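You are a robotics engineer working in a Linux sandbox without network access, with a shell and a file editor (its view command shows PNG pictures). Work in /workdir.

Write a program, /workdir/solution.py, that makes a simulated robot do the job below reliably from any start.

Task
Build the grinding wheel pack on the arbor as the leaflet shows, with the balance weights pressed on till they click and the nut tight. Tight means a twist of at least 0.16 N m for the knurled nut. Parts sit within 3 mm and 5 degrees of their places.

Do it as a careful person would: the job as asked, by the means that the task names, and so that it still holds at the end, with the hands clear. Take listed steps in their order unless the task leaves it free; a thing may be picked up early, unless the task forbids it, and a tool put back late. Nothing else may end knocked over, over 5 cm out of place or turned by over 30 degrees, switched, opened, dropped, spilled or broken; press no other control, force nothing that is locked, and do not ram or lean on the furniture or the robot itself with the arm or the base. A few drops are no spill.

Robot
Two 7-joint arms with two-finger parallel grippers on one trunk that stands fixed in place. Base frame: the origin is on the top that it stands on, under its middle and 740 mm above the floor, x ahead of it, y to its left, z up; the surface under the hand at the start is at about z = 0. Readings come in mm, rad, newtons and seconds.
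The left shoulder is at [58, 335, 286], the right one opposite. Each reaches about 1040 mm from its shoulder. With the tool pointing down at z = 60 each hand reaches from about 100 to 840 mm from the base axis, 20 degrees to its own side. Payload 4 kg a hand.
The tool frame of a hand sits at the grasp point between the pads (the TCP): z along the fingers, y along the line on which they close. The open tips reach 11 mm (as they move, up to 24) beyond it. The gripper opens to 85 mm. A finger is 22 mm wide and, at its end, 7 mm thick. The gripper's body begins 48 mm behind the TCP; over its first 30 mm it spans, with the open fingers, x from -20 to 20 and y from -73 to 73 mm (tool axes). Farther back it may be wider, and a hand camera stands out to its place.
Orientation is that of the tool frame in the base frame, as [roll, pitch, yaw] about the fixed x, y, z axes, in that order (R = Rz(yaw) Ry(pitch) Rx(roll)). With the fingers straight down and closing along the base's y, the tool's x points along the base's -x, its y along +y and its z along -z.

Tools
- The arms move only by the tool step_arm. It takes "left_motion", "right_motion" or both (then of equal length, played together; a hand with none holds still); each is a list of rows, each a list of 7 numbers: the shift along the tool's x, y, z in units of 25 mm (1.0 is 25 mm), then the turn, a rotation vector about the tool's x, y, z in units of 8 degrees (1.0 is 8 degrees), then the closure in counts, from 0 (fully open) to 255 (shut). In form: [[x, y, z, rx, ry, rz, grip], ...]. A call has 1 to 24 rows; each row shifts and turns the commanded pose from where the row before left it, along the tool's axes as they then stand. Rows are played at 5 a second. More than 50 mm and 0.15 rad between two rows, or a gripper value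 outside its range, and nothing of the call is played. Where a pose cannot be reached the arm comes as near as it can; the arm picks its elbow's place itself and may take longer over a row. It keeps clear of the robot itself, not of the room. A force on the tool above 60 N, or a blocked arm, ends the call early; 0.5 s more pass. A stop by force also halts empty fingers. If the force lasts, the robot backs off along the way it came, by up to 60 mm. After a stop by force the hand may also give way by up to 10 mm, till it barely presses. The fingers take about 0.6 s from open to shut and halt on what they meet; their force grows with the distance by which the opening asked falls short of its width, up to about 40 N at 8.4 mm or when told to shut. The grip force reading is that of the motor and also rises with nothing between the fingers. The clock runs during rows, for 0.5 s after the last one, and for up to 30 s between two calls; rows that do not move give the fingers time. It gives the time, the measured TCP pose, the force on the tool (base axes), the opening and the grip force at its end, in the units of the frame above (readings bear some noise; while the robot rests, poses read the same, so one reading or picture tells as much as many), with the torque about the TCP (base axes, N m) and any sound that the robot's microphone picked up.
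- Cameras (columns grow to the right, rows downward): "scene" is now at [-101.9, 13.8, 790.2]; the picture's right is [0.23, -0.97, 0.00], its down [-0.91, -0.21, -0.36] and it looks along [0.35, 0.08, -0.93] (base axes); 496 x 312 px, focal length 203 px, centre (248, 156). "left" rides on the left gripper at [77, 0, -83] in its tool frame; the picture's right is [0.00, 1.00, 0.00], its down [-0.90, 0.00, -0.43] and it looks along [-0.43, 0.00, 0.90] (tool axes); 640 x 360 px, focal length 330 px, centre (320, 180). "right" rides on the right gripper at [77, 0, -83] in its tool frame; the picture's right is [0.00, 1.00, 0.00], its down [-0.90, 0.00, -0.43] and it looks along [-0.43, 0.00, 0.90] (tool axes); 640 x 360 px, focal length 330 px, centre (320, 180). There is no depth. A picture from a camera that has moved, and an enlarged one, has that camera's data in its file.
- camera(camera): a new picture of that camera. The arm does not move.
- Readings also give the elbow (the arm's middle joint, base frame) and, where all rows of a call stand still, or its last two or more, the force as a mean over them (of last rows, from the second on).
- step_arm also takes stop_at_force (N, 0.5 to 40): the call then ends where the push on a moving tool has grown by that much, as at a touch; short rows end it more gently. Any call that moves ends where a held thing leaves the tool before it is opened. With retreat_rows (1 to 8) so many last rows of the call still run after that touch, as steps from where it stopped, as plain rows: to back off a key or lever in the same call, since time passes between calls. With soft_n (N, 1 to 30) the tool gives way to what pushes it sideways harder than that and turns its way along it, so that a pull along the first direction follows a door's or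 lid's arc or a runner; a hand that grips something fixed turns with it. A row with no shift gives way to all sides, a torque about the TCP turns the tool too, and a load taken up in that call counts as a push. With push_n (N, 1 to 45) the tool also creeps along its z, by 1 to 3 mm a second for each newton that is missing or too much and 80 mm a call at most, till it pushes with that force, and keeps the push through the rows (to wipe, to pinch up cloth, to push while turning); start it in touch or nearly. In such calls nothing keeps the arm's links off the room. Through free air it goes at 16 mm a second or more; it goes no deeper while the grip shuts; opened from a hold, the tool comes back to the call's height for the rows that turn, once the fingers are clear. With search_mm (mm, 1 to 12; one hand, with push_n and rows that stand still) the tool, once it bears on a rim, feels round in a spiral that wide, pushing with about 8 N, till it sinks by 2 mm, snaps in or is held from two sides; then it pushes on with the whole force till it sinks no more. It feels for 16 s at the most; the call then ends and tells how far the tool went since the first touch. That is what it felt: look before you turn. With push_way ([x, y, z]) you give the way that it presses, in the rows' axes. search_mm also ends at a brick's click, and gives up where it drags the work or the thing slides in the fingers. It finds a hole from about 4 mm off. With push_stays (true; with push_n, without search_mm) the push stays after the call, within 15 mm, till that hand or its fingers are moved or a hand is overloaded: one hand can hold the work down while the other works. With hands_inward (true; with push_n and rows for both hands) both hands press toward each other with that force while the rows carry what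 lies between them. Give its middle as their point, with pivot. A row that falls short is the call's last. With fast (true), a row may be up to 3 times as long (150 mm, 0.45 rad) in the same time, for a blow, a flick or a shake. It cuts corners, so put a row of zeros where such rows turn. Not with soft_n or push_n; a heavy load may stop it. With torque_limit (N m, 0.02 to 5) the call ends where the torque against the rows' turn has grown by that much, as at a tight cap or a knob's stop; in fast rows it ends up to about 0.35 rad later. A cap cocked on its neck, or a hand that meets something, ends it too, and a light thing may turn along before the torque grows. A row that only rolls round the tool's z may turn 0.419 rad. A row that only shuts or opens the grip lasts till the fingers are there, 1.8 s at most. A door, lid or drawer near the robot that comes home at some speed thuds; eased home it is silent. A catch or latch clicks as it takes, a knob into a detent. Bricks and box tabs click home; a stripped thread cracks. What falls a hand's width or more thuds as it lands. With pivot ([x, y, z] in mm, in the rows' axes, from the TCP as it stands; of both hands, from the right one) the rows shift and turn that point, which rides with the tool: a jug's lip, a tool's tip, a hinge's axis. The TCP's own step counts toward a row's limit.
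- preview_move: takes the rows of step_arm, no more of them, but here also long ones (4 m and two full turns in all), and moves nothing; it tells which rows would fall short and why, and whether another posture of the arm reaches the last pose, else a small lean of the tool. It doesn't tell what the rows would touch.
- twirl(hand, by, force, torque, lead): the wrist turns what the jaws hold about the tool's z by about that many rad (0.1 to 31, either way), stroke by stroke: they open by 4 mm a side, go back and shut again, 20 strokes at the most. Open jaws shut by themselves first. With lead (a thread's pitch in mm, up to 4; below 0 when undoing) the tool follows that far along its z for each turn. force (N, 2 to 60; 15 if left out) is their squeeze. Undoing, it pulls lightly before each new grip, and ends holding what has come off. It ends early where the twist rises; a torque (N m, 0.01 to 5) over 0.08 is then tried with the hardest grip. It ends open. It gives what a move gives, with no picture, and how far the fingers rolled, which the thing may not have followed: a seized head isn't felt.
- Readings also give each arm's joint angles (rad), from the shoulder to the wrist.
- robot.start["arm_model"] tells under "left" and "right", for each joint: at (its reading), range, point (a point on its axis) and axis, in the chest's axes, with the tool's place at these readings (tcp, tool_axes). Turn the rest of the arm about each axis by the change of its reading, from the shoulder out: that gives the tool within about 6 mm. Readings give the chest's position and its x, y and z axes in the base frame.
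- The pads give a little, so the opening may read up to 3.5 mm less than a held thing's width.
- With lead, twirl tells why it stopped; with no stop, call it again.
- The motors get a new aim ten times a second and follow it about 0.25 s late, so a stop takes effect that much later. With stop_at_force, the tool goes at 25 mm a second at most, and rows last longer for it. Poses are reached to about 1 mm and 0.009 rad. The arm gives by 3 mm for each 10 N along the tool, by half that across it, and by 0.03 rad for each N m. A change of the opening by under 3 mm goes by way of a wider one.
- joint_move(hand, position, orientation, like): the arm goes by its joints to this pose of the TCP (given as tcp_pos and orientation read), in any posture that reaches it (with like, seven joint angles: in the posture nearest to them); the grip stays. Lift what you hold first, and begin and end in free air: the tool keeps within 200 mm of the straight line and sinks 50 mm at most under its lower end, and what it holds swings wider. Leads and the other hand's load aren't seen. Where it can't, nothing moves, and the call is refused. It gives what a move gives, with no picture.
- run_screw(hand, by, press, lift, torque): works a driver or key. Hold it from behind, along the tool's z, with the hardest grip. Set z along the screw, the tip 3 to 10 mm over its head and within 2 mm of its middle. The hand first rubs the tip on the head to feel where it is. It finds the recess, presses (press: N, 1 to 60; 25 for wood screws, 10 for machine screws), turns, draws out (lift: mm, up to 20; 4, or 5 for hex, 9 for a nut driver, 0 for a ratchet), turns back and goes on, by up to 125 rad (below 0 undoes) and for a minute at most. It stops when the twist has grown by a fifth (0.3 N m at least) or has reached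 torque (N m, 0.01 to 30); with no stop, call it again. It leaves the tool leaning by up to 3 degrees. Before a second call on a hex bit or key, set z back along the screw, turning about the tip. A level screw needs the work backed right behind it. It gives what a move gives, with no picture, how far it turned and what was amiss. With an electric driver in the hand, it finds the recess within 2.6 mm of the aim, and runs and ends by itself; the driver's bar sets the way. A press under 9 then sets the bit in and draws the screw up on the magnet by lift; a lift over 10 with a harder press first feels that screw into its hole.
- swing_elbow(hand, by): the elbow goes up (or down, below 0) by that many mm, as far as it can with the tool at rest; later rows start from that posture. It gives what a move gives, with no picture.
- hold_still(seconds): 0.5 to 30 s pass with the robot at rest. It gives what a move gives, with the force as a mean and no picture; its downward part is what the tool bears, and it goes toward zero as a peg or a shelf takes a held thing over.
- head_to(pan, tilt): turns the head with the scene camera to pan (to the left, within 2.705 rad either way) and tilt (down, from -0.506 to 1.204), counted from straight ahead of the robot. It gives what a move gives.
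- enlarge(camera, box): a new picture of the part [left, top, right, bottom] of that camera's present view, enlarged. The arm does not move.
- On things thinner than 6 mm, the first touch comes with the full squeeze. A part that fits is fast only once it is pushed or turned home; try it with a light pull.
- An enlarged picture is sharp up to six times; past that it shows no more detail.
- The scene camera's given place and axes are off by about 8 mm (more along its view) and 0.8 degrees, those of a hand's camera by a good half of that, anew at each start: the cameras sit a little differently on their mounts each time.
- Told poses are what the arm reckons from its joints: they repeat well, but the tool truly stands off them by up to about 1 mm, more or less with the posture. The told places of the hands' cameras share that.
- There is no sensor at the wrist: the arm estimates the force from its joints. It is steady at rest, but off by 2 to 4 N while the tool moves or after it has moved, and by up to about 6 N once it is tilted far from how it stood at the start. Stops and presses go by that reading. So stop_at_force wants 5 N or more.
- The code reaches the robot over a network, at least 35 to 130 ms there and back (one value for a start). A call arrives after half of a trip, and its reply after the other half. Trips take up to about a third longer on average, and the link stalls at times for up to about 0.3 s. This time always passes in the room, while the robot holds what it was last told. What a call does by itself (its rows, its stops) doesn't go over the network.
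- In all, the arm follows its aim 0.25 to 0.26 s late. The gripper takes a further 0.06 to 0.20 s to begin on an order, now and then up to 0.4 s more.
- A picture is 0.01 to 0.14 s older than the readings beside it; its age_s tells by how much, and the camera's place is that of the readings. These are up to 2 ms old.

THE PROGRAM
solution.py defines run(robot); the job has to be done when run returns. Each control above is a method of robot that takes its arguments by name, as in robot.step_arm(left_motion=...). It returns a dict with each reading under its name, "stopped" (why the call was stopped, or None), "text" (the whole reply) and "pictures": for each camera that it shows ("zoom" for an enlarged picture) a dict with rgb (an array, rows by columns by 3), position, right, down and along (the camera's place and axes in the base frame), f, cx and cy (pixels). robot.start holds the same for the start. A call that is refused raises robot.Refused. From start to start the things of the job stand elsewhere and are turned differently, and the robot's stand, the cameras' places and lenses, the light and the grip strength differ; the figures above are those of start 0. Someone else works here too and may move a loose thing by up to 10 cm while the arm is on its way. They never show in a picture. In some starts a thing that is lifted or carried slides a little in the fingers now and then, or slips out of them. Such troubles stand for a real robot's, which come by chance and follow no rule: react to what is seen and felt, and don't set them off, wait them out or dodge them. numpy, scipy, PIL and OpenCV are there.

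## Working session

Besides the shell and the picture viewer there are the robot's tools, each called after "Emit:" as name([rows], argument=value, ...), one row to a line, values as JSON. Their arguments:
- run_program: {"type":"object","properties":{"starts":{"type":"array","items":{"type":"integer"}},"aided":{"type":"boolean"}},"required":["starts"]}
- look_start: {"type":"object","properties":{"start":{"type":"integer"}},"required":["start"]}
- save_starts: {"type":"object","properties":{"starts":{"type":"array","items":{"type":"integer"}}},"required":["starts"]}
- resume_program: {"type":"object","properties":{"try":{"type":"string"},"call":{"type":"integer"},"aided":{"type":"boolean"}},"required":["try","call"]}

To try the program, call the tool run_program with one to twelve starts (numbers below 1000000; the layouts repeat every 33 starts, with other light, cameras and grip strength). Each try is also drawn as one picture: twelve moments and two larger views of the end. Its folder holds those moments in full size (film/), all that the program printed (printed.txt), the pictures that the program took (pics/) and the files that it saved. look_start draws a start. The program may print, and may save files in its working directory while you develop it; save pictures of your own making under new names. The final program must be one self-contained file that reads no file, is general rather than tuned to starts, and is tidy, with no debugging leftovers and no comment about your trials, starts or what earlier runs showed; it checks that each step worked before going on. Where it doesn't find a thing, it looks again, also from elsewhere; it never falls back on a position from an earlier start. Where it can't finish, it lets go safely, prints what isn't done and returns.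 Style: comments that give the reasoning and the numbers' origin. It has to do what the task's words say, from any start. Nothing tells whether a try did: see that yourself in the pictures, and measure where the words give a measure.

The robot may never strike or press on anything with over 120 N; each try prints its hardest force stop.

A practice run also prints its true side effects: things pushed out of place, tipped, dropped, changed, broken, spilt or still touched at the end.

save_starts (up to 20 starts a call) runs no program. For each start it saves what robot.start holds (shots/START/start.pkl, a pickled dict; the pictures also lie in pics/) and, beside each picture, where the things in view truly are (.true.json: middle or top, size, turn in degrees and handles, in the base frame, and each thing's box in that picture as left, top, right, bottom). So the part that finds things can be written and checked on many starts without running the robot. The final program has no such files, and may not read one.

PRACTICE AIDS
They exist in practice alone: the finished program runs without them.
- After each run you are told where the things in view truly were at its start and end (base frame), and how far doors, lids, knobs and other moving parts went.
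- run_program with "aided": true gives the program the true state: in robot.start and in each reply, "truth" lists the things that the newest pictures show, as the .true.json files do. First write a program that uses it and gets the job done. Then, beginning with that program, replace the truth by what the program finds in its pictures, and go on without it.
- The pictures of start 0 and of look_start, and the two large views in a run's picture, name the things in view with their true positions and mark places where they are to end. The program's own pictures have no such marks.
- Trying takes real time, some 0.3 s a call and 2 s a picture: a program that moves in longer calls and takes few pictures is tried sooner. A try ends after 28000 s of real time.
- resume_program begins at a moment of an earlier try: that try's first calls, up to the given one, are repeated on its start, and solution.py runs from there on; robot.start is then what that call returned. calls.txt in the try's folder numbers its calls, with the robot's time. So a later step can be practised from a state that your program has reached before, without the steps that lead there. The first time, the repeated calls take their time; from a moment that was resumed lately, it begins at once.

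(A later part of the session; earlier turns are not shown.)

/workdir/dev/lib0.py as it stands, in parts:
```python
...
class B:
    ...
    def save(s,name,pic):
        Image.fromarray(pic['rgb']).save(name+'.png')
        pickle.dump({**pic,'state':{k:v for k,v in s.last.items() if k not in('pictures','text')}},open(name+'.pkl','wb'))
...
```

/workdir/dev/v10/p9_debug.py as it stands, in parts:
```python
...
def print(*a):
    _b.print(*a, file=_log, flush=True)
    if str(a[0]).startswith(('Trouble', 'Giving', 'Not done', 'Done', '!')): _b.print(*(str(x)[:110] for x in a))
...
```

View /workdir/dev/chk313.png

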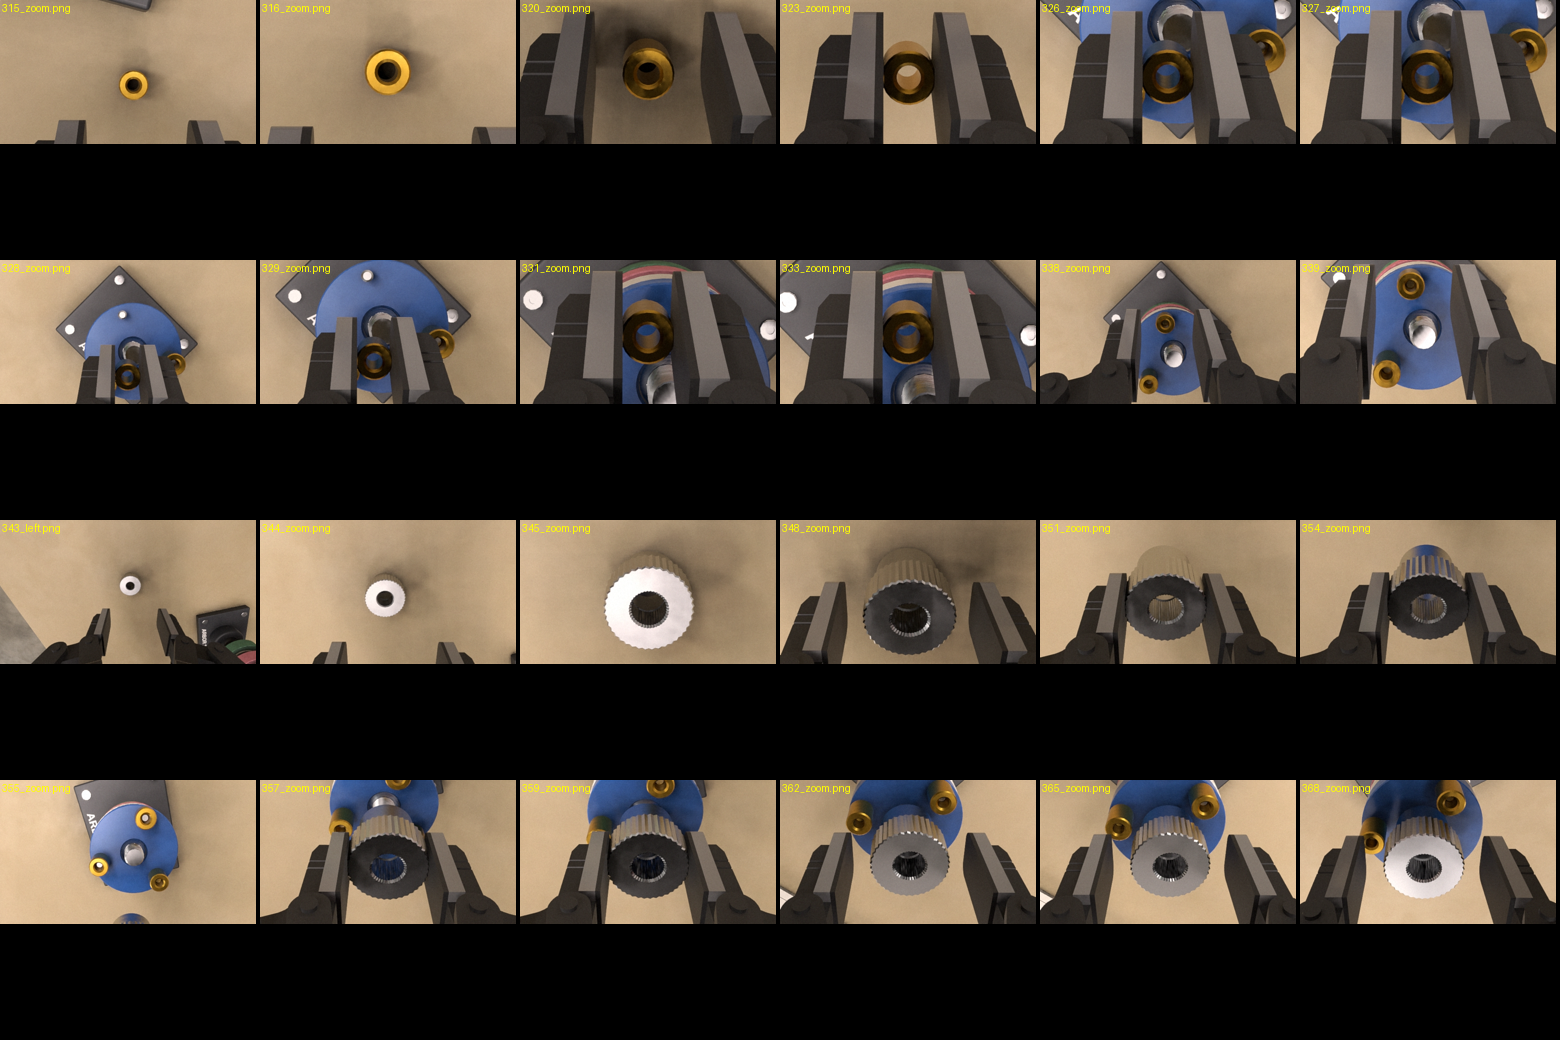

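Emit:
run_program(starts=[323,324,325,326,327,328,329,330,331,332])

```text
start 323: the program ran to its end; ended at 595 s after 324 calls; force stops 0; side effects: none; picture: runs/049_start323/film.png
truly, at the start (base frame, mm): back flange middle [644.0, -77.0, 5.0], turned -173.0 degrees; abrasive wheel middle [341.0, 78.0, 7.0], turned 51.0 degrees; spacer ring middle [484.0, -122.0, 5.0], turned -85.0 degrees; abrasive wheel middle [130.0, -181.0, 7.0], turned -48.0 degrees; spacer ring middle [568.0, -124.0, 5.0], turned -119.0 degrees; abrasive wheel middle [257.0, -95.0, 7.0], turned -75.0 degrees; balance flange middle [641.0, 101.0, 9.0], turned 58.0 degrees; balance weight middle [527.0, 67.0, 7.0], turned -4.0 degrees; balance weight middle [353.0, -12.0, 7.0], turned 145.0 degrees; balance weight middle [725.0, -48.0, 7.0], turned -164.0 degrees; knurled nut middle [411.0, -140.0, 15.0], turned -123.0 degrees; leaflet middle [503.0, 275.0, 133.0], turned -4.0 degrees
truly, at the end (base frame, mm): back flange middle [480.0, -20.0, 47.0], turned -142.0 degrees; abrasive wheel middle [480.0, -20.0, 58.0], turned 22.0 degrees; spacer ring middle [480.0, -20.0, 91.0], turned -10.0 degrees; abrasive wheel middle [480.0, -20.0, 80.0], turned 177.0 degrees; spacer ring middle [480.0, -20.0, 69.0], turned -104.0 degrees; abrasive wheel middle [480.0, -20.0, 102.0], turned -120.0 degrees; balance flange middle [480.0, -20.0, 117.0], turned 119.0 degrees; balance weight middle [500.0, -9.0, 125.0], turned 70.0 degrees; balance weight middle [480.0, -43.0, 125.0], turned -96.0 degrees; balance weight middle [461.0, -8.0, 125.0], turned 135.0 degrees; knurled nut middle [480.0, -20.0, 134.0], turned -102.0 degrees
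Next: find the arbor and the parts.
Next: put on the back flange.
Next: put on the green wheel.
Trouble: the green wheel is not between the fingers.
Next: put on the spacer ring.
Next: put on the pink wheel.
Next: put on the spacer ring.
Next: put on the cream wheel.
Next: put on the balance flange.
Next: press on a balance weight.
Next: press on a balance weight.
Next: press on a balance weight.
Next: put on the knurled nut.
Next: tighten the knurled nut.
Done: the pack is built and its nut is tight.

start 324: the program ran to its end; ended at 548 s after 290 calls; force stops 0; side effects: none; picture: runs/049_start324/film.png
truly, at the start (base frame, mm): back flange middle [735.0, -84.0, 5.0], turned -68.0 degrees; abrasive wheel middle [460.0, -161.0, 7.0], turned -180.0 degrees; spacer ring middle [376.0, -64.0, 5.0], turned 49.0 degrees; abrasive wheel middle [413.0, 103.0, 7.0], turned -70.0 degrees; spacer ring middle [660.0, 126.0, 5.0], turned -169.0 degrees; abrasive wheel middle [199.0, 5.0, 7.0], turned -34.0 degrees; balance flange middle [693.0, -205.0, 9.0], turned 166.0 degrees; balance weight middle [618.0, -17.0, 7.0], turned 155.0 degrees; balance weight middle [317.0, 33.0, 7.0], turned -163.0 degrees; balance weight middle [259.0, -65.0, 7.0], turned -177.0 degrees; knurled nut middle [273.0, 86.0, 15.0], turned -123.0 degrees; leaflet middle [435.0, 290.0, 133.0], turned -1.0 degrees
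truly, at the end (base frame, mm): abrasive wheel middle [480.0, -20.0, 58.0], turned -180.0 degrees; abrasive wheel middle [480.0, -20.0, 80.0], turned -130.0 degrees; abrasive wheel middle [480.0, -20.0, 102.0], turned 101.0 degrees; balance flange middle [480.0, -20.0, 117.0], turned 120.0 degrees; balance weight middle [500.0, -8.0, 125.0], turned -100.0 degrees; balance weight middle [480.0, -43.0, 125.0], turned 152.0 degrees; balance weight middle [460.0, -9.0, 125.0], turned -132.0 degrees; knurled nut middle [480.0, -20.0, 134.0], turned -147.0 degrees
Next: find the arbor and the parts.
Next: put on the back flange.
Next: put on the green wheel.
Next: put on the spacer ring.
Next: put on the pink wheel.
Next: put on the spacer ring.
Next: put on the cream wheel.
Next: put on the balance flange.
Next: press on a balance weight.
Next: press on a balance weight.
Next: press on a balance weight.
Next: put on the knurled nut.
Next: tighten the knurled nut.
Done: the pack is built and its nut is tight.

start 325: the program ran to its end; ended at 574 s after 329 calls; force stops 0; side effects: none; picture: runs/049_start325/film.png
truly, at the start (base frame, mm): back flange middle [513.0, -252.0, 5.0], turned -151.0 degrees; abrasive wheel middle [464.0, 32.0, 7.0], turned -3.0 degrees; spacer ring middle [327.0, -173.0, 5.0], turned 18.0 degrees; abrasive wheel middle [224.0, -12.0, 7.0], turned 155.0 degrees; spacer ring middle [929.0, -26.0, 5.0], turned 31.0 degrees; abrasive wheel middle [539.0, -123.0, 7.0], turned -114.0 degrees; balance flange middle [659.0, -110.0, 9.0], turned 22.0 degrees; balance weight middle [637.0, 104.0, 7.0], turned -99.0 degrees; balance weight middle [675.0, 101.0, 7.0], turned 84.0 degrees; balance weight middle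 [734.0, -32.0, 7.0], turned 148.0 degrees; knurled nut middle [444.0, -65.0, 15.0], turned 46.0 degrees; leaflet middle [464.0, 263.0, 133.0], turned -5.0 degrees
truly, at the end (base frame, mm): abrasive wheel middle [580.0, -20.0, 58.0], turned 26.0 degrees; abrasive wheel middle [580.0, -20.0, 80.0], turned -115.0 degrees; abrasive wheel middle [580.0, -20.0, 102.0], turned -159.0 degrees; balance flange middle [580.0, -20.0, 117.0], turned 0.0 degrees; balance weight middle [560.0, -8.0, 125.0], turned -129.0 degrees; balance weight middle [580.0, -43.0, 125.0], turned 159.0 degrees; balance weight middle [600.0, -9.0, 125.0], turned 103.0 degrees; knurled nut middle [580.0, -20.0, 134.0], turned 10.0 degrees
Next: find the arbor and the parts.
Next: put on the back flange.
Trouble: the back flange slipped out of the fingers.
Next: put on the green wheel.
Next: put on the spacer ring.
Next: put on the pink wheel.
Next: put on the spacer ring.
Next: put on the cream wheel.
Next: put on the balance flange.
Next: press on a balance weight.
Next: press on a balance weight.
Next: press on a balance weight.
Next: put on the knurled nut.
Next: tighten the knurled nut.
Done: the pack is built and its nut is tight.

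start 326: the program ran to its end; ended at 595 s after 354 calls; force stops 0; side effects: none; picture: runs/049_start326/film.png
truly, at the start (base frame, mm): back flange middle [396.0, -233.0, 5.0], turned 123.0 degrees; abrasive wheel middle [734.0, -44.0, 7.0], turned -138.0 degrees; spacer ring middle [330.0, 108.0, 5.0], turned -7.0 degrees; abrasive wheel middle [422.0, 97.0, 7.0], turned -65.0 degrees; spacer ring middle [715.0, -224.0, 5.0], turned 71.0 degrees; abrasive wheel middle [279.0, -31.0, 7.0], turned 74.0 degrees; balance flange middle [773.0, 184.0, 9.0], turned -51.0 degrees; balance weight middle [555.0, -193.0, 7.0], turned -137.0 degrees; balance weight middle [646.0, 39.0, 7.0], turned 90.0 degrees; balance weight middle [551.0, 74.0, 7.0], turned 46.0 degrees; knurled nut middle [437.0, -108.0, 15.0], turned 6.0 degrees; leaflet middle [447.0, 276.0, 133.0], turned 2.0 degrees
truly, at the end (base frame, mm): abrasive wheel middle [480.0, -20.0, 58.0], turned 144.0 degrees; abrasive wheel middle [480.0, -20.0, 80.0], turned -112.0 degrees; abrasive wheel middle [480.0, -20.0, 102.0], turned 136.0 degrees; balance flange middle [480.0, -20.0, 117.0], turned -119.0 degrees; balance weight middle [460.0, -9.0, 125.0], turned -121.0 degrees; balance weight middle [500.0, -8.0, 125.0], turned 136.0 degrees; balance weight middle [481.0, -42.0, 125.0], turned 49.0 degrees; knurled nut middle [480.0, -20.0, 134.0], turned 13.0 degrees
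Next: find the arbor and the parts.
Next: put on the back flange.
Next: put on the green wheel.
Next: put on the spacer ring.
Next: put on the pink wheel.
Next: put on the spacer ring.
Next: put on the cream wheel.
Trouble: the cream wheel slipped out of the fingers.
Next: put on the balance flange.
Next: press on a balance weight.
Next: press on a balance weight.
Next: press on a balance weight.
Trouble: the balance weight slipped out of the fingers.
Next: put on the knurled nut.
Next: tighten the knurled nut.
Done: the pack is built and its nut is tight.

start 327: the program ran to its end; ended at 581 s after 321 calls; force stops 0; side effects: none; picture: runs/049_start327/film.png
truly, at the start (base frame, mm): back flange middle [486.0, 66.0, 5.0], turned 50.0 degrees; abrasive wheel middle [743.0, 38.0, 7.0], turned -76.0 degrees; spacer ring middle [397.0, -69.0, 5.0], turned 47.0 degrees; abrasive wheel middle [312.0, 114.0, 7.0], turned -19.0 degrees; spacer ring middle [520.0, -195.0, 5.0], turned 36.0 degrees; abrasive wheel middle [171.0, -12.0, 7.0], turned 108.0 degrees; balance flange middle [739.0, -196.0, 9.0], turned 46.0 degrees; balance weight middle [603.0, 78.0, 7.0], turned 124.0 degrees; balance weight middle [655.0, -128.0, 7.0], turned 72.0 degrees; balance weight middle [662.0, -8.0, 7.0], turned 164.0 degrees; knurled nut middle [434.0, -161.0, 15.0], turned -123.0 degrees; leaflet middle [605.0, 218.0, 133.0], turned -2.0 degrees
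truly, at the end (base frame, mm): back flange middle [580.0, -20.0, 47.0], turned 49.0 degrees; abrasive wheel middle [580.0, -20.0, 58.0], turned -61.0 degrees; spacer ring middle [580.0, -20.0, 91.0], turned 107.0 degrees; abrasive wheel middle [580.0, -20.0, 80.0], turned -33.0 degrees; spacer ring middle [580.0, -19.0, 69.0], turned -8.0 degrees; abrasive wheel middle [580.0, -20.0, 102.0], turned -9.0 degrees; balance flange middle [580.0, -20.0, 117.0], turned 122.0 degrees; balance weight middle [581.0, -43.0, 125.0], turned -174.0 degrees; balance weight middle [560.0, -9.0, 125.0], turned -32.0 degrees; balance weight middle [599.0, -8.0, 125.0], turned 90.0 degrees; knurled nut middle [580.0, -20.0, 134.0], turned -101.0 degrees
Next: find the arbor and the parts.
Next: put on the back flange.
Next: put on the green wheel.
Next: put on the spacer ring.
Next: put on the pink wheel.
Next: put on the spacer ring.
Next: put on the cream wheel.
Trouble: the cream wheel stopped short of its place.
Trouble: the cream wheel stopped short of its place.
Next: put on the balance flange.
Next: press on a balance weight.
Next: press on a balance weight.
Next: press on a balance weight.
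Next: put on the knurled nut.
Next: tighten the knurled nut.
Done: the pack is built and its nut is tight.

start 328: the program ran to its end; ended at 528 s after 299 calls; force stops 0; side effects: none; picture: runs/049_start328/film.png
truly, at the start (base frame, mm): back flange middle [250.0, 94.0, 5.0], turned -116.0 degrees; abrasive wheel middle [652.0, 81.0, 7.0], turned 5.0 degrees; spacer ring middle [418.0, 57.0, 5.0], turned 31.0 degrees; abrasive wheel middle [273.0, -37.0, 7.0], turned -18.0 degrees; spacer ring middle [627.0, -1.0, 5.0], turned 23.0 degrees; abrasive wheel middle [105.0, 56.0, 7.0], turned -108.0 degrees; balance flange middle [641.0, -216.0, 9.0], turned 97.0 degrees; balance weight middle [749.0, -98.0, 7.0], turned 36.0 degrees; balance weight middle [459.0, 119.0, 7.0], turned -62.0 degrees; balance weight middle [565.0, -107.0, 7.0], turned -146.0 degrees; knurled nut middle [451.0, -154.0, 15.0], turned 159.0 degrees; leaflet middle [446.0, 297.0, 133.0], turned 10.0 degrees
truly, at the end (base frame, mm): back flange middle [480.0, -20.0, 47.0], turned -176.0 degrees; abrasive wheel middle [480.0, -20.0, 58.0], turned -25.0 degrees; spacer ring middle [480.0, -20.0, 91.0], turned 0.0 degrees; abrasive wheel middle [480.0, -20.0, 80.0], turned -138.0 degrees; spacer ring middle [480.0, -20.0, 69.0], turned 7.0 degrees; abrasive wheel middle [480.0, -19.0, 102.0], turned 146.0 degrees; balance flange middle [480.0, -20.0, 117.0], turned 118.0 degrees; balance weight middle [500.0, -9.0, 125.0], turned 35.0 degrees; balance weight middle [460.0, -8.0, 125.0], turned -139.0 degrees; balance weight middle [479.0, -42.0, 125.0], turned -101.0 degrees; knurled nut middle [480.0, -20.0, 134.0], turned 179.0 degrees
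Next: find the arbor and the parts.
Next: put on the back flange.
Next: put on the green wheel.
Next: put on the spacer ring.
Next: put on the pink wheel.
Next: put on the spacer ring.
Next: put on the cream wheel.
Next: put on the balance flange.
Next: press on a balance weight.
Next: press on a balance weight.
Next: press on a balance weight.
Next: put on the knurled nut.
Next: tighten the knurled nut.
Done: the pack is built and its nut is tight.

start 329: the program ran to its end; ended at 556 s after 308 calls; force stops 0; side effects: none; picture: runs/049_start329/film.png
truly, at the start (base frame, mm): back flange middle [351.0, -83.0, 5.0], turned -46.0 degrees; abrasive wheel middle [348.0, -364.0, 7.0], turned 178.0 degrees; spacer ring middle [405.0, -204.0, 5.0], turned 56.0 degrees; abrasive wheel middle [376.0, -2.0, 7.0], turned -95.0 degrees; spacer ring middle [247.0, -334.0, 5.0], turned 123.0 degrees; abrasive wheel middle [94.0, -81.0, 7.0], turned -173.0 degrees; balance flange middle [296.0, -460.0, 9.0], turned -90.0 degrees; balance weight middle [326.0, -552.0, 7.0], turned -117.0 degrees; knurled nut middle [352.0, 149.0, 15.0], turned 17.0 degrees; leaflet middle [567.0, -146.0, 133.0], turned -88.0 degrees
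truly, at the end (base frame, mm): abrasive wheel middle [280.0, -230.0, 58.0], turned -152.0 degrees; abrasive wheel middle [280.0, -230.0, 80.0], turned 175.0 degrees; abrasive wheel middle [280.0, -230.0, 102.0], turned -38.0 degrees; balance flange middle [280.0, -230.0, 117.0], turned -90.0 degrees; balance weight middle [291.0, -250.0, 125.0], turned -102.0 degrees; balance weight middle [257.0, -230.0, 125.0], turned -112.0 degrees; balance weight middle [291.0, -210.0, 125.0], turned -82.0 degrees; knurled nut middle [280.0, -230.0, 134.0], turned -9.0 degrees
Next: find the arbor and the parts.
Next: put on the back flange.
Next: put on the green wheel.
Next: put on the spacer ring.
Next: put on the pink wheel.
Next: put on the spacer ring.
Next: put on the cream wheel.
Next: put on the balance flange.
Next: press on a balance weight.
Next: press on a balance weight.
Next: press on a balance weight.
Next: put on the knurled nut.
Next: tighten the knurled nut.
Done: the pack is built and its nut is tight.

start 330: the program ran to its end; ended at 559 s after 339 calls; force stops 0; side effects: none; picture: runs/049_start330/film.png
truly, at the start (base frame, mm): back flange middle [197.0, 364.0, 5.0], turned -98.0 degrees; abrasive wheel middle [227.0, -240.0, 7.0], turned -45.0 degrees; spacer ring middle [300.0, 132.0, 5.0], turned 167.0 degrees; abrasive wheel middle [374.0, -151.0, 7.0], turned 75.0 degrees; spacer ring middle [335.0, -284.0, 5.0], turned -167.0 degrees; abrasive wheel middle [252.0, 37.0, 7.0], turned 21.0 degrees; balance flange middle [126.0, -67.0, 9.0], turned 22.0 degrees; balance weight middle [379.0, -24.0, 7.0], turned 85.0 degrees; balance weight middle [340.0, -360.0, 7.0], turned -86.0 degrees; knurled nut middle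 [334.0, 207.0, 15.0], turned -123.0 degrees; leaflet middle [579.0, -46.0, 133.0], turned -87.0 degrees
truly, at the end (base frame, mm): abrasive wheel middle [280.0, -80.0, 58.0], turned -61.0 degrees; abrasive wheel middle [280.0, -80.0, 80.0], turned 74.0 degrees; abrasive wheel middle [280.0, -80.0, 102.0], turned -6.0 degrees; balance flange middle [280.0, -80.0, 117.0], turned -90.0 degrees; balance weight middle [291.0, -60.0, 125.0], turned 55.0 degrees; balance weight middle [257.0, -80.0, 125.0], turned 150.0 degrees; balance weight middle [291.0, -99.0, 125.0], turned -71.0 degrees; knurled nut middle [280.0, -80.0, 134.0], turned -73.0 degrees
Next: find the arbor and the parts.
Next: put on the back flange.
Trouble: the back flange is not between the fingers.
Next: put on the green wheel.
Next: put on the spacer ring.
Next: put on the pink wheel.
Next: put on the spacer ring.
Next: put on the cream wheel.
Trouble: the cream wheel slipped out of the fingers.
Next: put on the balance flange.
Next: press on a balance weight.
Next: press on a balance weight.
Next: press on a balance weight.
Next: put on the knurled nut.
Next: tighten the knurled nut.
Done: the pack is built and its nut is tight.

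start 331: the program ran to its end; ended at 608 s after 343 calls; force stops 0; side effects: none; picture: runs/049_start331/film.png
truly, at the start (base frame, mm): back flange middle [738.0, 24.0, 5.0], turned -150.0 degrees; abrasive wheel middle [512.0, -49.0, 7.0], turned -48.0 degrees; spacer ring middle [542.0, 107.0, 5.0], turned 17.0 degrees; abrasive wheel middle [836.0, -62.0, 7.0], turned 23.0 degrees; spacer ring middle [409.0, -100.0, 5.0], turned 103.0 degrees; abrasive wheel middle [726.0, -70.0, 7.0], turned 146.0 degrees; balance flange middle [334.0, -154.0, 9.0], turned -70.0 degrees; balance weight middle [485.0, 41.0, 7.0], turned 156.0 degrees; balance weight middle [346.0, -77.0, 7.0], turned 94.0 degrees; balance weight middle [510.0, -124.0, 7.0], turned -101.0 degrees; knurled nut middle [731.0, 113.0, 15.0], turned -15.0 degrees; leaflet middle [651.0, -280.0, 133.0], turned -177.0 degrees
truly, at the end (base frame, mm): back flange middle [620.0, 20.0, 47.0], turned 164.0 degrees; abrasive wheel middle [620.0, 20.0, 58.0], turned -78.0 degrees; abrasive wheel middle [620.0, 20.0, 80.0], turned 39.0 degrees; abrasive wheel middle [620.0, 20.0, 102.0], turned -171.0 degrees; balance flange middle [620.0, 20.0, 117.0], turned -58.0 degrees; balance weight middle [600.0, 8.0, 125.0], turned 144.0 degrees; balance weight middle [640.0, 9.0, 125.0], turned 125.0 degrees; balance weight middle [619.0, 43.0, 125.0], turned -144.0 degrees; knurled nut middle [620.0, 20.0, 134.0], turned -51.0 degrees
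Next: find the arbor and the parts.
Next: put on the back flange.
Next: put on the green wheel.
Next: put on the spacer ring.
Next: put on the pink wheel.
Next: put on the spacer ring.
Next: put on the cream wheel.
Trouble: the cream wheel stopped short of its place.
Trouble: the cream wheel stopped short of its place.
Next: put on the balance flange.
Next: press on a balance weight.
Next: press on a balance weight.
Next: press on a balance weight.
Next: put on the knurled nut.
Next: tighten the knurled nut.
Done: the pack is built and its nut is tight.

start 332: the program ran to its end; ended at 563 s after 289 calls; force stops 0; side effects: none; picture: runs/049_start332/film.png
truly, at the start (base frame, mm): back flange middle [360.0, -63.0, 5.0], turned 118.0 degrees; abrasive wheel middle [464.0, -198.0, 7.0], turned -56.0 degrees; spacer ring middle [326.0, 9.0, 5.0], turned -97.0 degrees; abrasive wheel middle [200.0, -191.0, 7.0], turned -128.0 degrees; spacer ring middle [475.0, 109.0, 5.0], turned 104.0 degrees; abrasive wheel middle [244.0, -60.0, 7.0], turned 36.0 degrees; balance flange middle [801.0, -123.0, 9.0], turned -57.0 degrees; balance weight middle [399.0, 101.0, 7.0], turned 157.0 degrees; balance weight middle [577.0, 35.0, 7.0], turned 68.0 degrees; balance weight middle [669.0, 131.0, 7.0], turned 87.0 degrees; knurled nut middle [292.0, -200.0, 15.0], turned -152.0 degrees; leaflet middle [485.0, 280.0, 133.0], turned -3.0 degrees
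truly, at the end (base frame, mm): abrasive wheel middle [480.0, -20.0, 58.0], turned -41.0 degrees; abrasive wheel middle [480.0, -20.0, 80.0], turned -52.0 degrees; abrasive wheel middle [480.0, -20.0, 102.0], turned 98.0 degrees; balance flange middle [480.0, -20.0, 117.0], turned -119.0 degrees; balance weight middle [500.0, -8.0, 125.0], turned 144.0 degrees; balance weight middle [480.0, -43.0, 125.0], turned 83.0 degrees; balance weight middle [460.0, -9.0, 125.0], turned 29.0 degrees; knurled nut middle [480.0, -20.0, 134.0], turned -147.0 degrees
Next: find the arbor and the parts.
Next: put on the back flange.
Next: put on the green wheel.
Next: put on the spacer ring.
Next: put on the pink wheel.
Next: put on the spacer ring.
Next: put on the cream wheel.
Next: put on the balance flange.
Next: press on a balance weight.
Next: press on a balance weight.
Next: press on a balance weight.
Next: put on the knurled nut.
Next: tighten the knurled nut.
Done: the pack is built and its nut is tight.
```

```bash
cd /workdir; python3 -c "
from PIL import Image, ImageDraw
import glob
ds=sorted(glob.glob('runs/048_start*'))+sorted(glob.glob('runs/049_start*'))
W=Image.new('RGB',(7*220,3*330))
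for i,d in enumerate(ds):
    f=sorted(glob.glob(d+'/film/*.png'))[-1]
    im=Image.open(f).convert('RGB')
    print(d,im.size)
    w,h=im.size
    im=im.crop((int(w*.3),int(h*.05),int(w*.7),int(h*.85))).resize((216,326),Image.LANCZOS)
    ImageDraw.Draw(im).text((2,2),d[-3:],fill=(255,255,0)); W.paste(im,((i%7)*220,(i//7)*330))
W.save('dev/ends_048_049.png')" | head -3; grep -n "stopped short" solution.py; grep -n "TRIES\|ATTEMPTS\|for attempt" solution.py
```

```text
runs/048_start312 (640, 400)
runs/048_start313 (640, 400)
runs/048_start314 (640, 400)
1829:            raise Trouble(f"the {kind.name} stopped short of its place")
```

View /workdir/dev/ends_048_049.png

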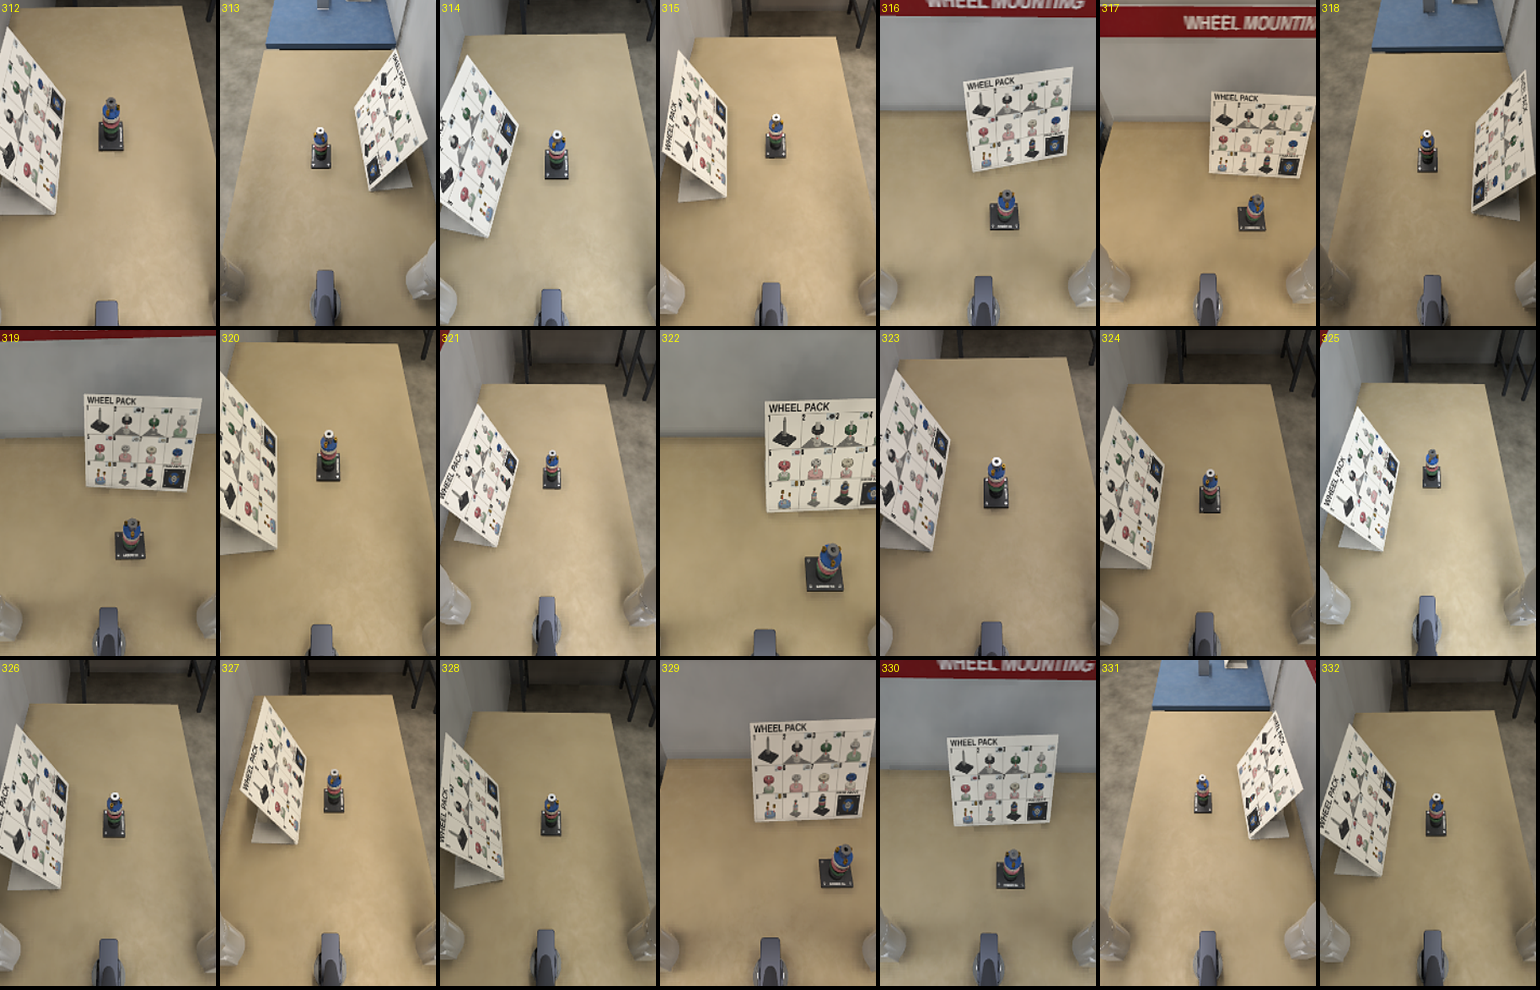

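```bash
cd /workdir; sed -n 1770,1880p solution.py
```

```text
            things = self.find(seat.kind)
            choice = self.choose(things, seat)
            if choice is None:
                self.review(things)
                continue
            hand, load = choice.hand, choice.load
            if choice.ready and load.thing is inspected:
                self.pick(hand, load, choice.heading)
            else:
                if abs(choice.joints - hand.joints).max() > 0.02:
                    self.travel(hand, choice.joints)
                hand.open_to(load.opening)
                inspected = self.inspect(hand, load.thing)
        raise Trouble(f"the {seat.kind.name} could not be picked up")

    def line_up(self, hand, seat):
        """Brings the held part over its seat; gives the seat's place as this hand sees it."""
        load = hand.load
        # The leaflet's view from above has one of the flange's pins toward the plate's lettered side.
        headings = self.world.front - load.thing.spin + THIRDS if seat.kind.pins else HEADINGS
        options = self.seat_options(hand, load, seat, headings)
        load.attempts += 1
        if options.cost.min() == np.inf or load.attempts > 3:
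            load.rest = 0.0
            raise Trouble(f"the {seat.kind.name} can't be seated as it is held")
        heading, joints = options.best()
        hand.tried.append(load.upright(self.world.arbor + seat.offset, heading))
        self.travel(hand, joints)
        self.measure_load(hand)
        pack = self.measure_pack(hand, by_pins=seat.kind is WEIGHT)
        over = pack.at + pack.axes @ (seat.offset * (1, 1, 0) + 120 * UP)   # where the part has to enter
        over[2] = seat.entry
        hand.go(*load.upright(over * (1, 1, 0) + (TIP_Z + 8) * UP, heading))
        for _ in range(4):
            self.measure_load(hand)
            lean = np.linalg.norm((hand.axes @ load.axes)[:2, 2])
            # The chamfers of a weight and its pin take over twice this much; those of the discs more.
            if np.linalg.norm((hand.foot - over)[:2]) < 0.7 and lean < 1.2 * DEG:
                break
            hand.go(*load.upright(over, heading))
        return over * (1, 1, 0) + seat.offset[2] * UP, heading

    # -- The leaflet's steps ------------------------------------------------------------

    def lower(self, hand, foot, force, step=20.0):
        """Lowers the held part till it meets something; tells how far over foot that was."""
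        # The arm gives 3 mm for each 10 N, so the aim has to lie that much and more below.
        hand.move(hand.tcp + (foot[2] - 2 - 0.4 * force - hand.foot[2]) * UP, step=step, stop_at_force=force)
        return hand.foot[2] - foot[2]

    def put_disc(self):
        world = self.world
        kind = STACK[len(world.built)]
        seat = Seat(kind, world.stack_top * UP, TIP_Z + 5)
        hand = self.fetch(seat)
        thing = hand.load.thing
        foot, heading = self.line_up(hand, seat)
        # A brush against the shaft can pass for the seat, so a stop too high gets a firmer try.
        if all(self.lower(hand, foot, force) > 2.5 for force in (10, 15)):
            raise Trouble(f"the {kind.name} stopped short of its place")
        self.let_go(hand, TIP_Z + 30)
        found = hand.measure([(kind, np.zeros(3))], foot, np.eye(3), [1, 1, 3, 0.03, 0.03, STILL], 4,
                             [(ARBOR, -seat.offset)])
        # The task's 3 mm, and 1 mm for the measuring.
        if found.support < kind.support or np.linalg.norm(found.at - foot) > 4:
            self.lost[kind] = world.arbor
            raise Trouble(f"the {kind.name} does not lie in its place")
        world.built.append(kind)
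        if kind is BLUE:
            world.pin_angle = heading + thing.spin

    def press_on(self, hand, foot):
        """Presses the held weight onto its pin till it clicks; the catch resists with 6 to 8 N."""
        clicks, opening = self.link.clicks, hand.load.opening
        for force in (7, 10):
            if self.link.clicks == clicks:
                self.lower(hand, foot, force, step=1.2)
        if self.link.clicks == clicks:
            with suppress(Trouble):
                self.measure_load(hand)
            if hand.foot[2] - foot[2] > PIN.height - 2.5:
                raise Trouble("the balance weight missed its pin")
        hand.load = None
        hand.open_to(opening)
        if self.link.clicks == clicks:
            # A weak grip slides before the catch takes, so the shut fingertips press on its top.
            hand.go(hand.tcp + 20 * UP)
            hand.open_to(0)
            for force in (14, 20):
                if self.link.clicks == clicks:
                    hand.move(hand.tcp - 18 * UP, step=1.5, stop_at_force=force)
        hand.go(hand.tcp + 40 * UP)

    def true_up(self, hand, load):
        """If pressing has turned the flange from its heading, turns it back by the newest weight."""
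        world = self.world
        for _ in range(3):
            hand.open_to(load.opening)
            pack = self.measure_pack(hand, by_pins=True)
            error, pin = wrap(world.pin_angle - world.front, THIRDS[1]), world.pin(world.weights - 1)
            if abs(error) < 2.5 * DEG:      # half of what the task allows
                return
            if not hand.move(pack.at + pin - hand.axes @ load.at, stop_at_force=8):
                hand.open_to(load.gap - 9)
                hand.move(hand.tcp + about(2, -error) @ pin - pin)
                hand.open_to(load.opening)
            hand.go(hand.tcp + 40 * UP)

    def put_weight(self):
        world = self.world
        seat = Seat(WEIGHT, world.pin(world.weights), world.stack_top + PIN.height + 5)
```

```bash
cd /workdir; sed -n 1880,2017p solution.py
```

```text
        seat = Seat(WEIGHT, world.pin(world.weights), world.stack_top + PIN.height + 5)
        hand = self.fetch(seat)
        foot, _ = self.line_up(hand, seat)
        clicks, load = self.link.clicks, hand.load
        try:
            self.press_on(hand, foot)
        finally:    # one that has clicked counts, come what may: to pull at it would lift the flange
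            world.weights += self.link.clicks > clicks
        if self.link.clicks == clicks:
            # Its ends look alike, but the catch takes only one: it has to be turned over.
            world.loose.append(Thing(WEIGHT, foot, SURE, marked=True).flipped())
            raise Trouble("the balance weight did not click")
        self.true_up(hand, load)

    def put_nut(self):
        """Stands the nut on the thread's tip; the fingers stay round it."""
        world = self.world
        seat = Seat(NUT, world.stack_top * UP, TIP_Z + 5)
        hand = self.fetch(seat)
        foot, _ = self.line_up(hand, seat)
        self.lower(hand, foot, 6, step=1.5)
        if hand.foot[2] > TIP_Z + 1:
            raise Trouble("the knurled nut did not take the thread's tip")
        world.nut_z, hand.load = hand.foot[2], None

    def reach_nut(self):
        """Measures the nut on its thread and has a hand's fingers round it; gives that hand."""
        world = self.world
        grasp = Load.planned(Thing(NUT, world.arbor), 0.0)
        foot = world.arbor + world.nut_z * UP
        hand = min(self.hands, key=lambda hand: np.linalg.norm(hand.tcp - foot))
        if np.linalg.norm(hand.tcp + hand.axes @ grasp.at - foot) > 10:
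            seat = Seat(NUT, world.nut_z * UP, TIP_Z + NUT.height)
            options = {hand: self.seat_options(hand, grasp, seat) for hand in self.hands}
            hand = min(self.hands, key=lambda hand: options[hand].cost.min())
            heading, joints = options[hand].best()
            self.travel(hand, joints)
            hand.open_to(grasp.opening)
            hand.go(hand.tcp + 20 * UP)
            hand.go(*grasp.upright(foot + 25 * UP, heading))
        found = hand.measure([(NUT, np.zeros(3))], foot, np.eye(3), [2, 2, 3, 0.02, 0.02, STILL], 7)
        if found.support < NUT.support:
            world.nut_z, self.lost[NUT] = None, world.arbor
            raise Trouble("the knurled nut is not on the thread")
        world.nut_z = found.at[2]
        tcp = found.at - hand.axes @ grasp.at
        if np.linalg.norm(tcp - hand.tcp) > 2.5:
            hand.move(tcp, stop_at_force=8)
        return hand

    def tighten(self):
        world = self.world
        hand = self.reach_nut()
        for _ in range(8):      # some six turns in all, and twirl may do as few as one in a call
            turns = (world.nut_z - world.stack_top) / PITCH + 1
            met = hand.twirl(min(31.0, 2 * np.pi * turns), 0.75 * TIGHT, lead=PITCH)
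            hand = self.reach_nut()
            if met and world.nut_z < world.stack_top + 3:
                break
        else:
            raise Trouble("the knurled nut does not run down")
        # The aim is half as much again as the task's twist.  A weak grip slips short of that;
        # brisk turns then add some, and twirl's own gauge tells whether it is enough.
        if not hand.twirl(0.6, 1.5 * TIGHT):
            sixth = np.tile([0, 0, 0, 0, 0, 20 / 8], (3, 1))    # of a turn, in rows of 20 degrees
            for _ in range(2):
                hand.open_to(2 * NUT.radius + SPARE_GAP)
                hand.rows(-sixth)
                hand.open_to(0)
                hand.rows(sixth, torque_limit=3 * TIGHT)
            if not hand.twirl(0.3, TIGHT + 0.01):
                raise Trouble("the knurled nut does not come tight")
        world.tight = True
        hand.open_to(2 * NUT.radius + SPARE_GAP)
        hand.go(hand.tcp + 60 * UP)

    def back_off(self):
        """After trouble: empty fingers open a little, and any low hand rises straight up."""
        for hand in self.hands if self.world.leaflet else ():
            if hand.load is None and hand.gap < 60 and not hand.parked:
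                hand.open_to(hand.gap + SPARE_GAP)
            near_arbor = np.linalg.norm((hand.tcp - self.world.arbor)[:2]) < 90
            rise = (TIP_Z + 65 if near_arbor else 100) - hand.tcp[2]    # a held nut then clears what is below
            if rise > 0:
                hand.move(hand.tcp + rise * UP, step=10.0)

    def steps_left(self):
        """The leaflet's steps that are still to do, as (what, method)."""
        world = self.world
        return ([("find the arbor and the parts", self.survey)] * (world.leaflet is None)
                + [(f"put on the {kind.name}", self.put_disc) for kind in STACK[len(world.built):]]
                + [("press on a balance weight", self.put_weight)] * (3 - world.weights)
                + [("put on the knurled nut", self.put_nut)] * (world.nut_z is None)
                + [("tighten the knurled nut", self.tighten)] * (not world.tight))

    def build(self):
        troubles, trouble = Counter(), None
        while steps := self.steps_left():
            what, step = steps[0]
            try:
                if trouble:
                    self.back_off()
                else:
                    print(f"Next: {what}.")
                if isinstance(trouble, Slipped):    # it may now lie in the way, so it is looked for at once
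                    self.lost[trouble.kind] = trouble.spot
                    self.look_at(trouble.spot, trouble.kind)
                step()
                trouble = None
                for hand in self.hands:
                    hand.tried.clear()
            except (Trouble, ValueError) as caught:     # numpy's way to say that a picture shows nothing to fit
                trouble = caught
                print(f"Trouble: {trouble}.")
                troubles[len(steps)] += 1
                if troubles[len(steps)] > 9:
                    raise GiveUp(trouble) from None

    def withdraw(self):
        """Lays down what is still held and takes the hands clear, as far as that can be done."""
        for hand in self.hands * 2:     # one arm may be in the other's way at first
            with suppress(Trouble, GiveUp, ValueError):
                self.back_off()
                if hand.load:
                    self.set_down(hand)
                self.park(hand)


def run(robot):
    job = Job(robot)
    try:
        job.build()
    except GiveUp as reason:
        print(f"Giving up: {reason}.")
    if job.world.leaflet is not None:
        job.withdraw()
    left = [what for what, _ in job.steps_left()]
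    print(f"Not done: {'; '.join(left)}." if left else "Done: the pack is built and its nut is tight.")
```

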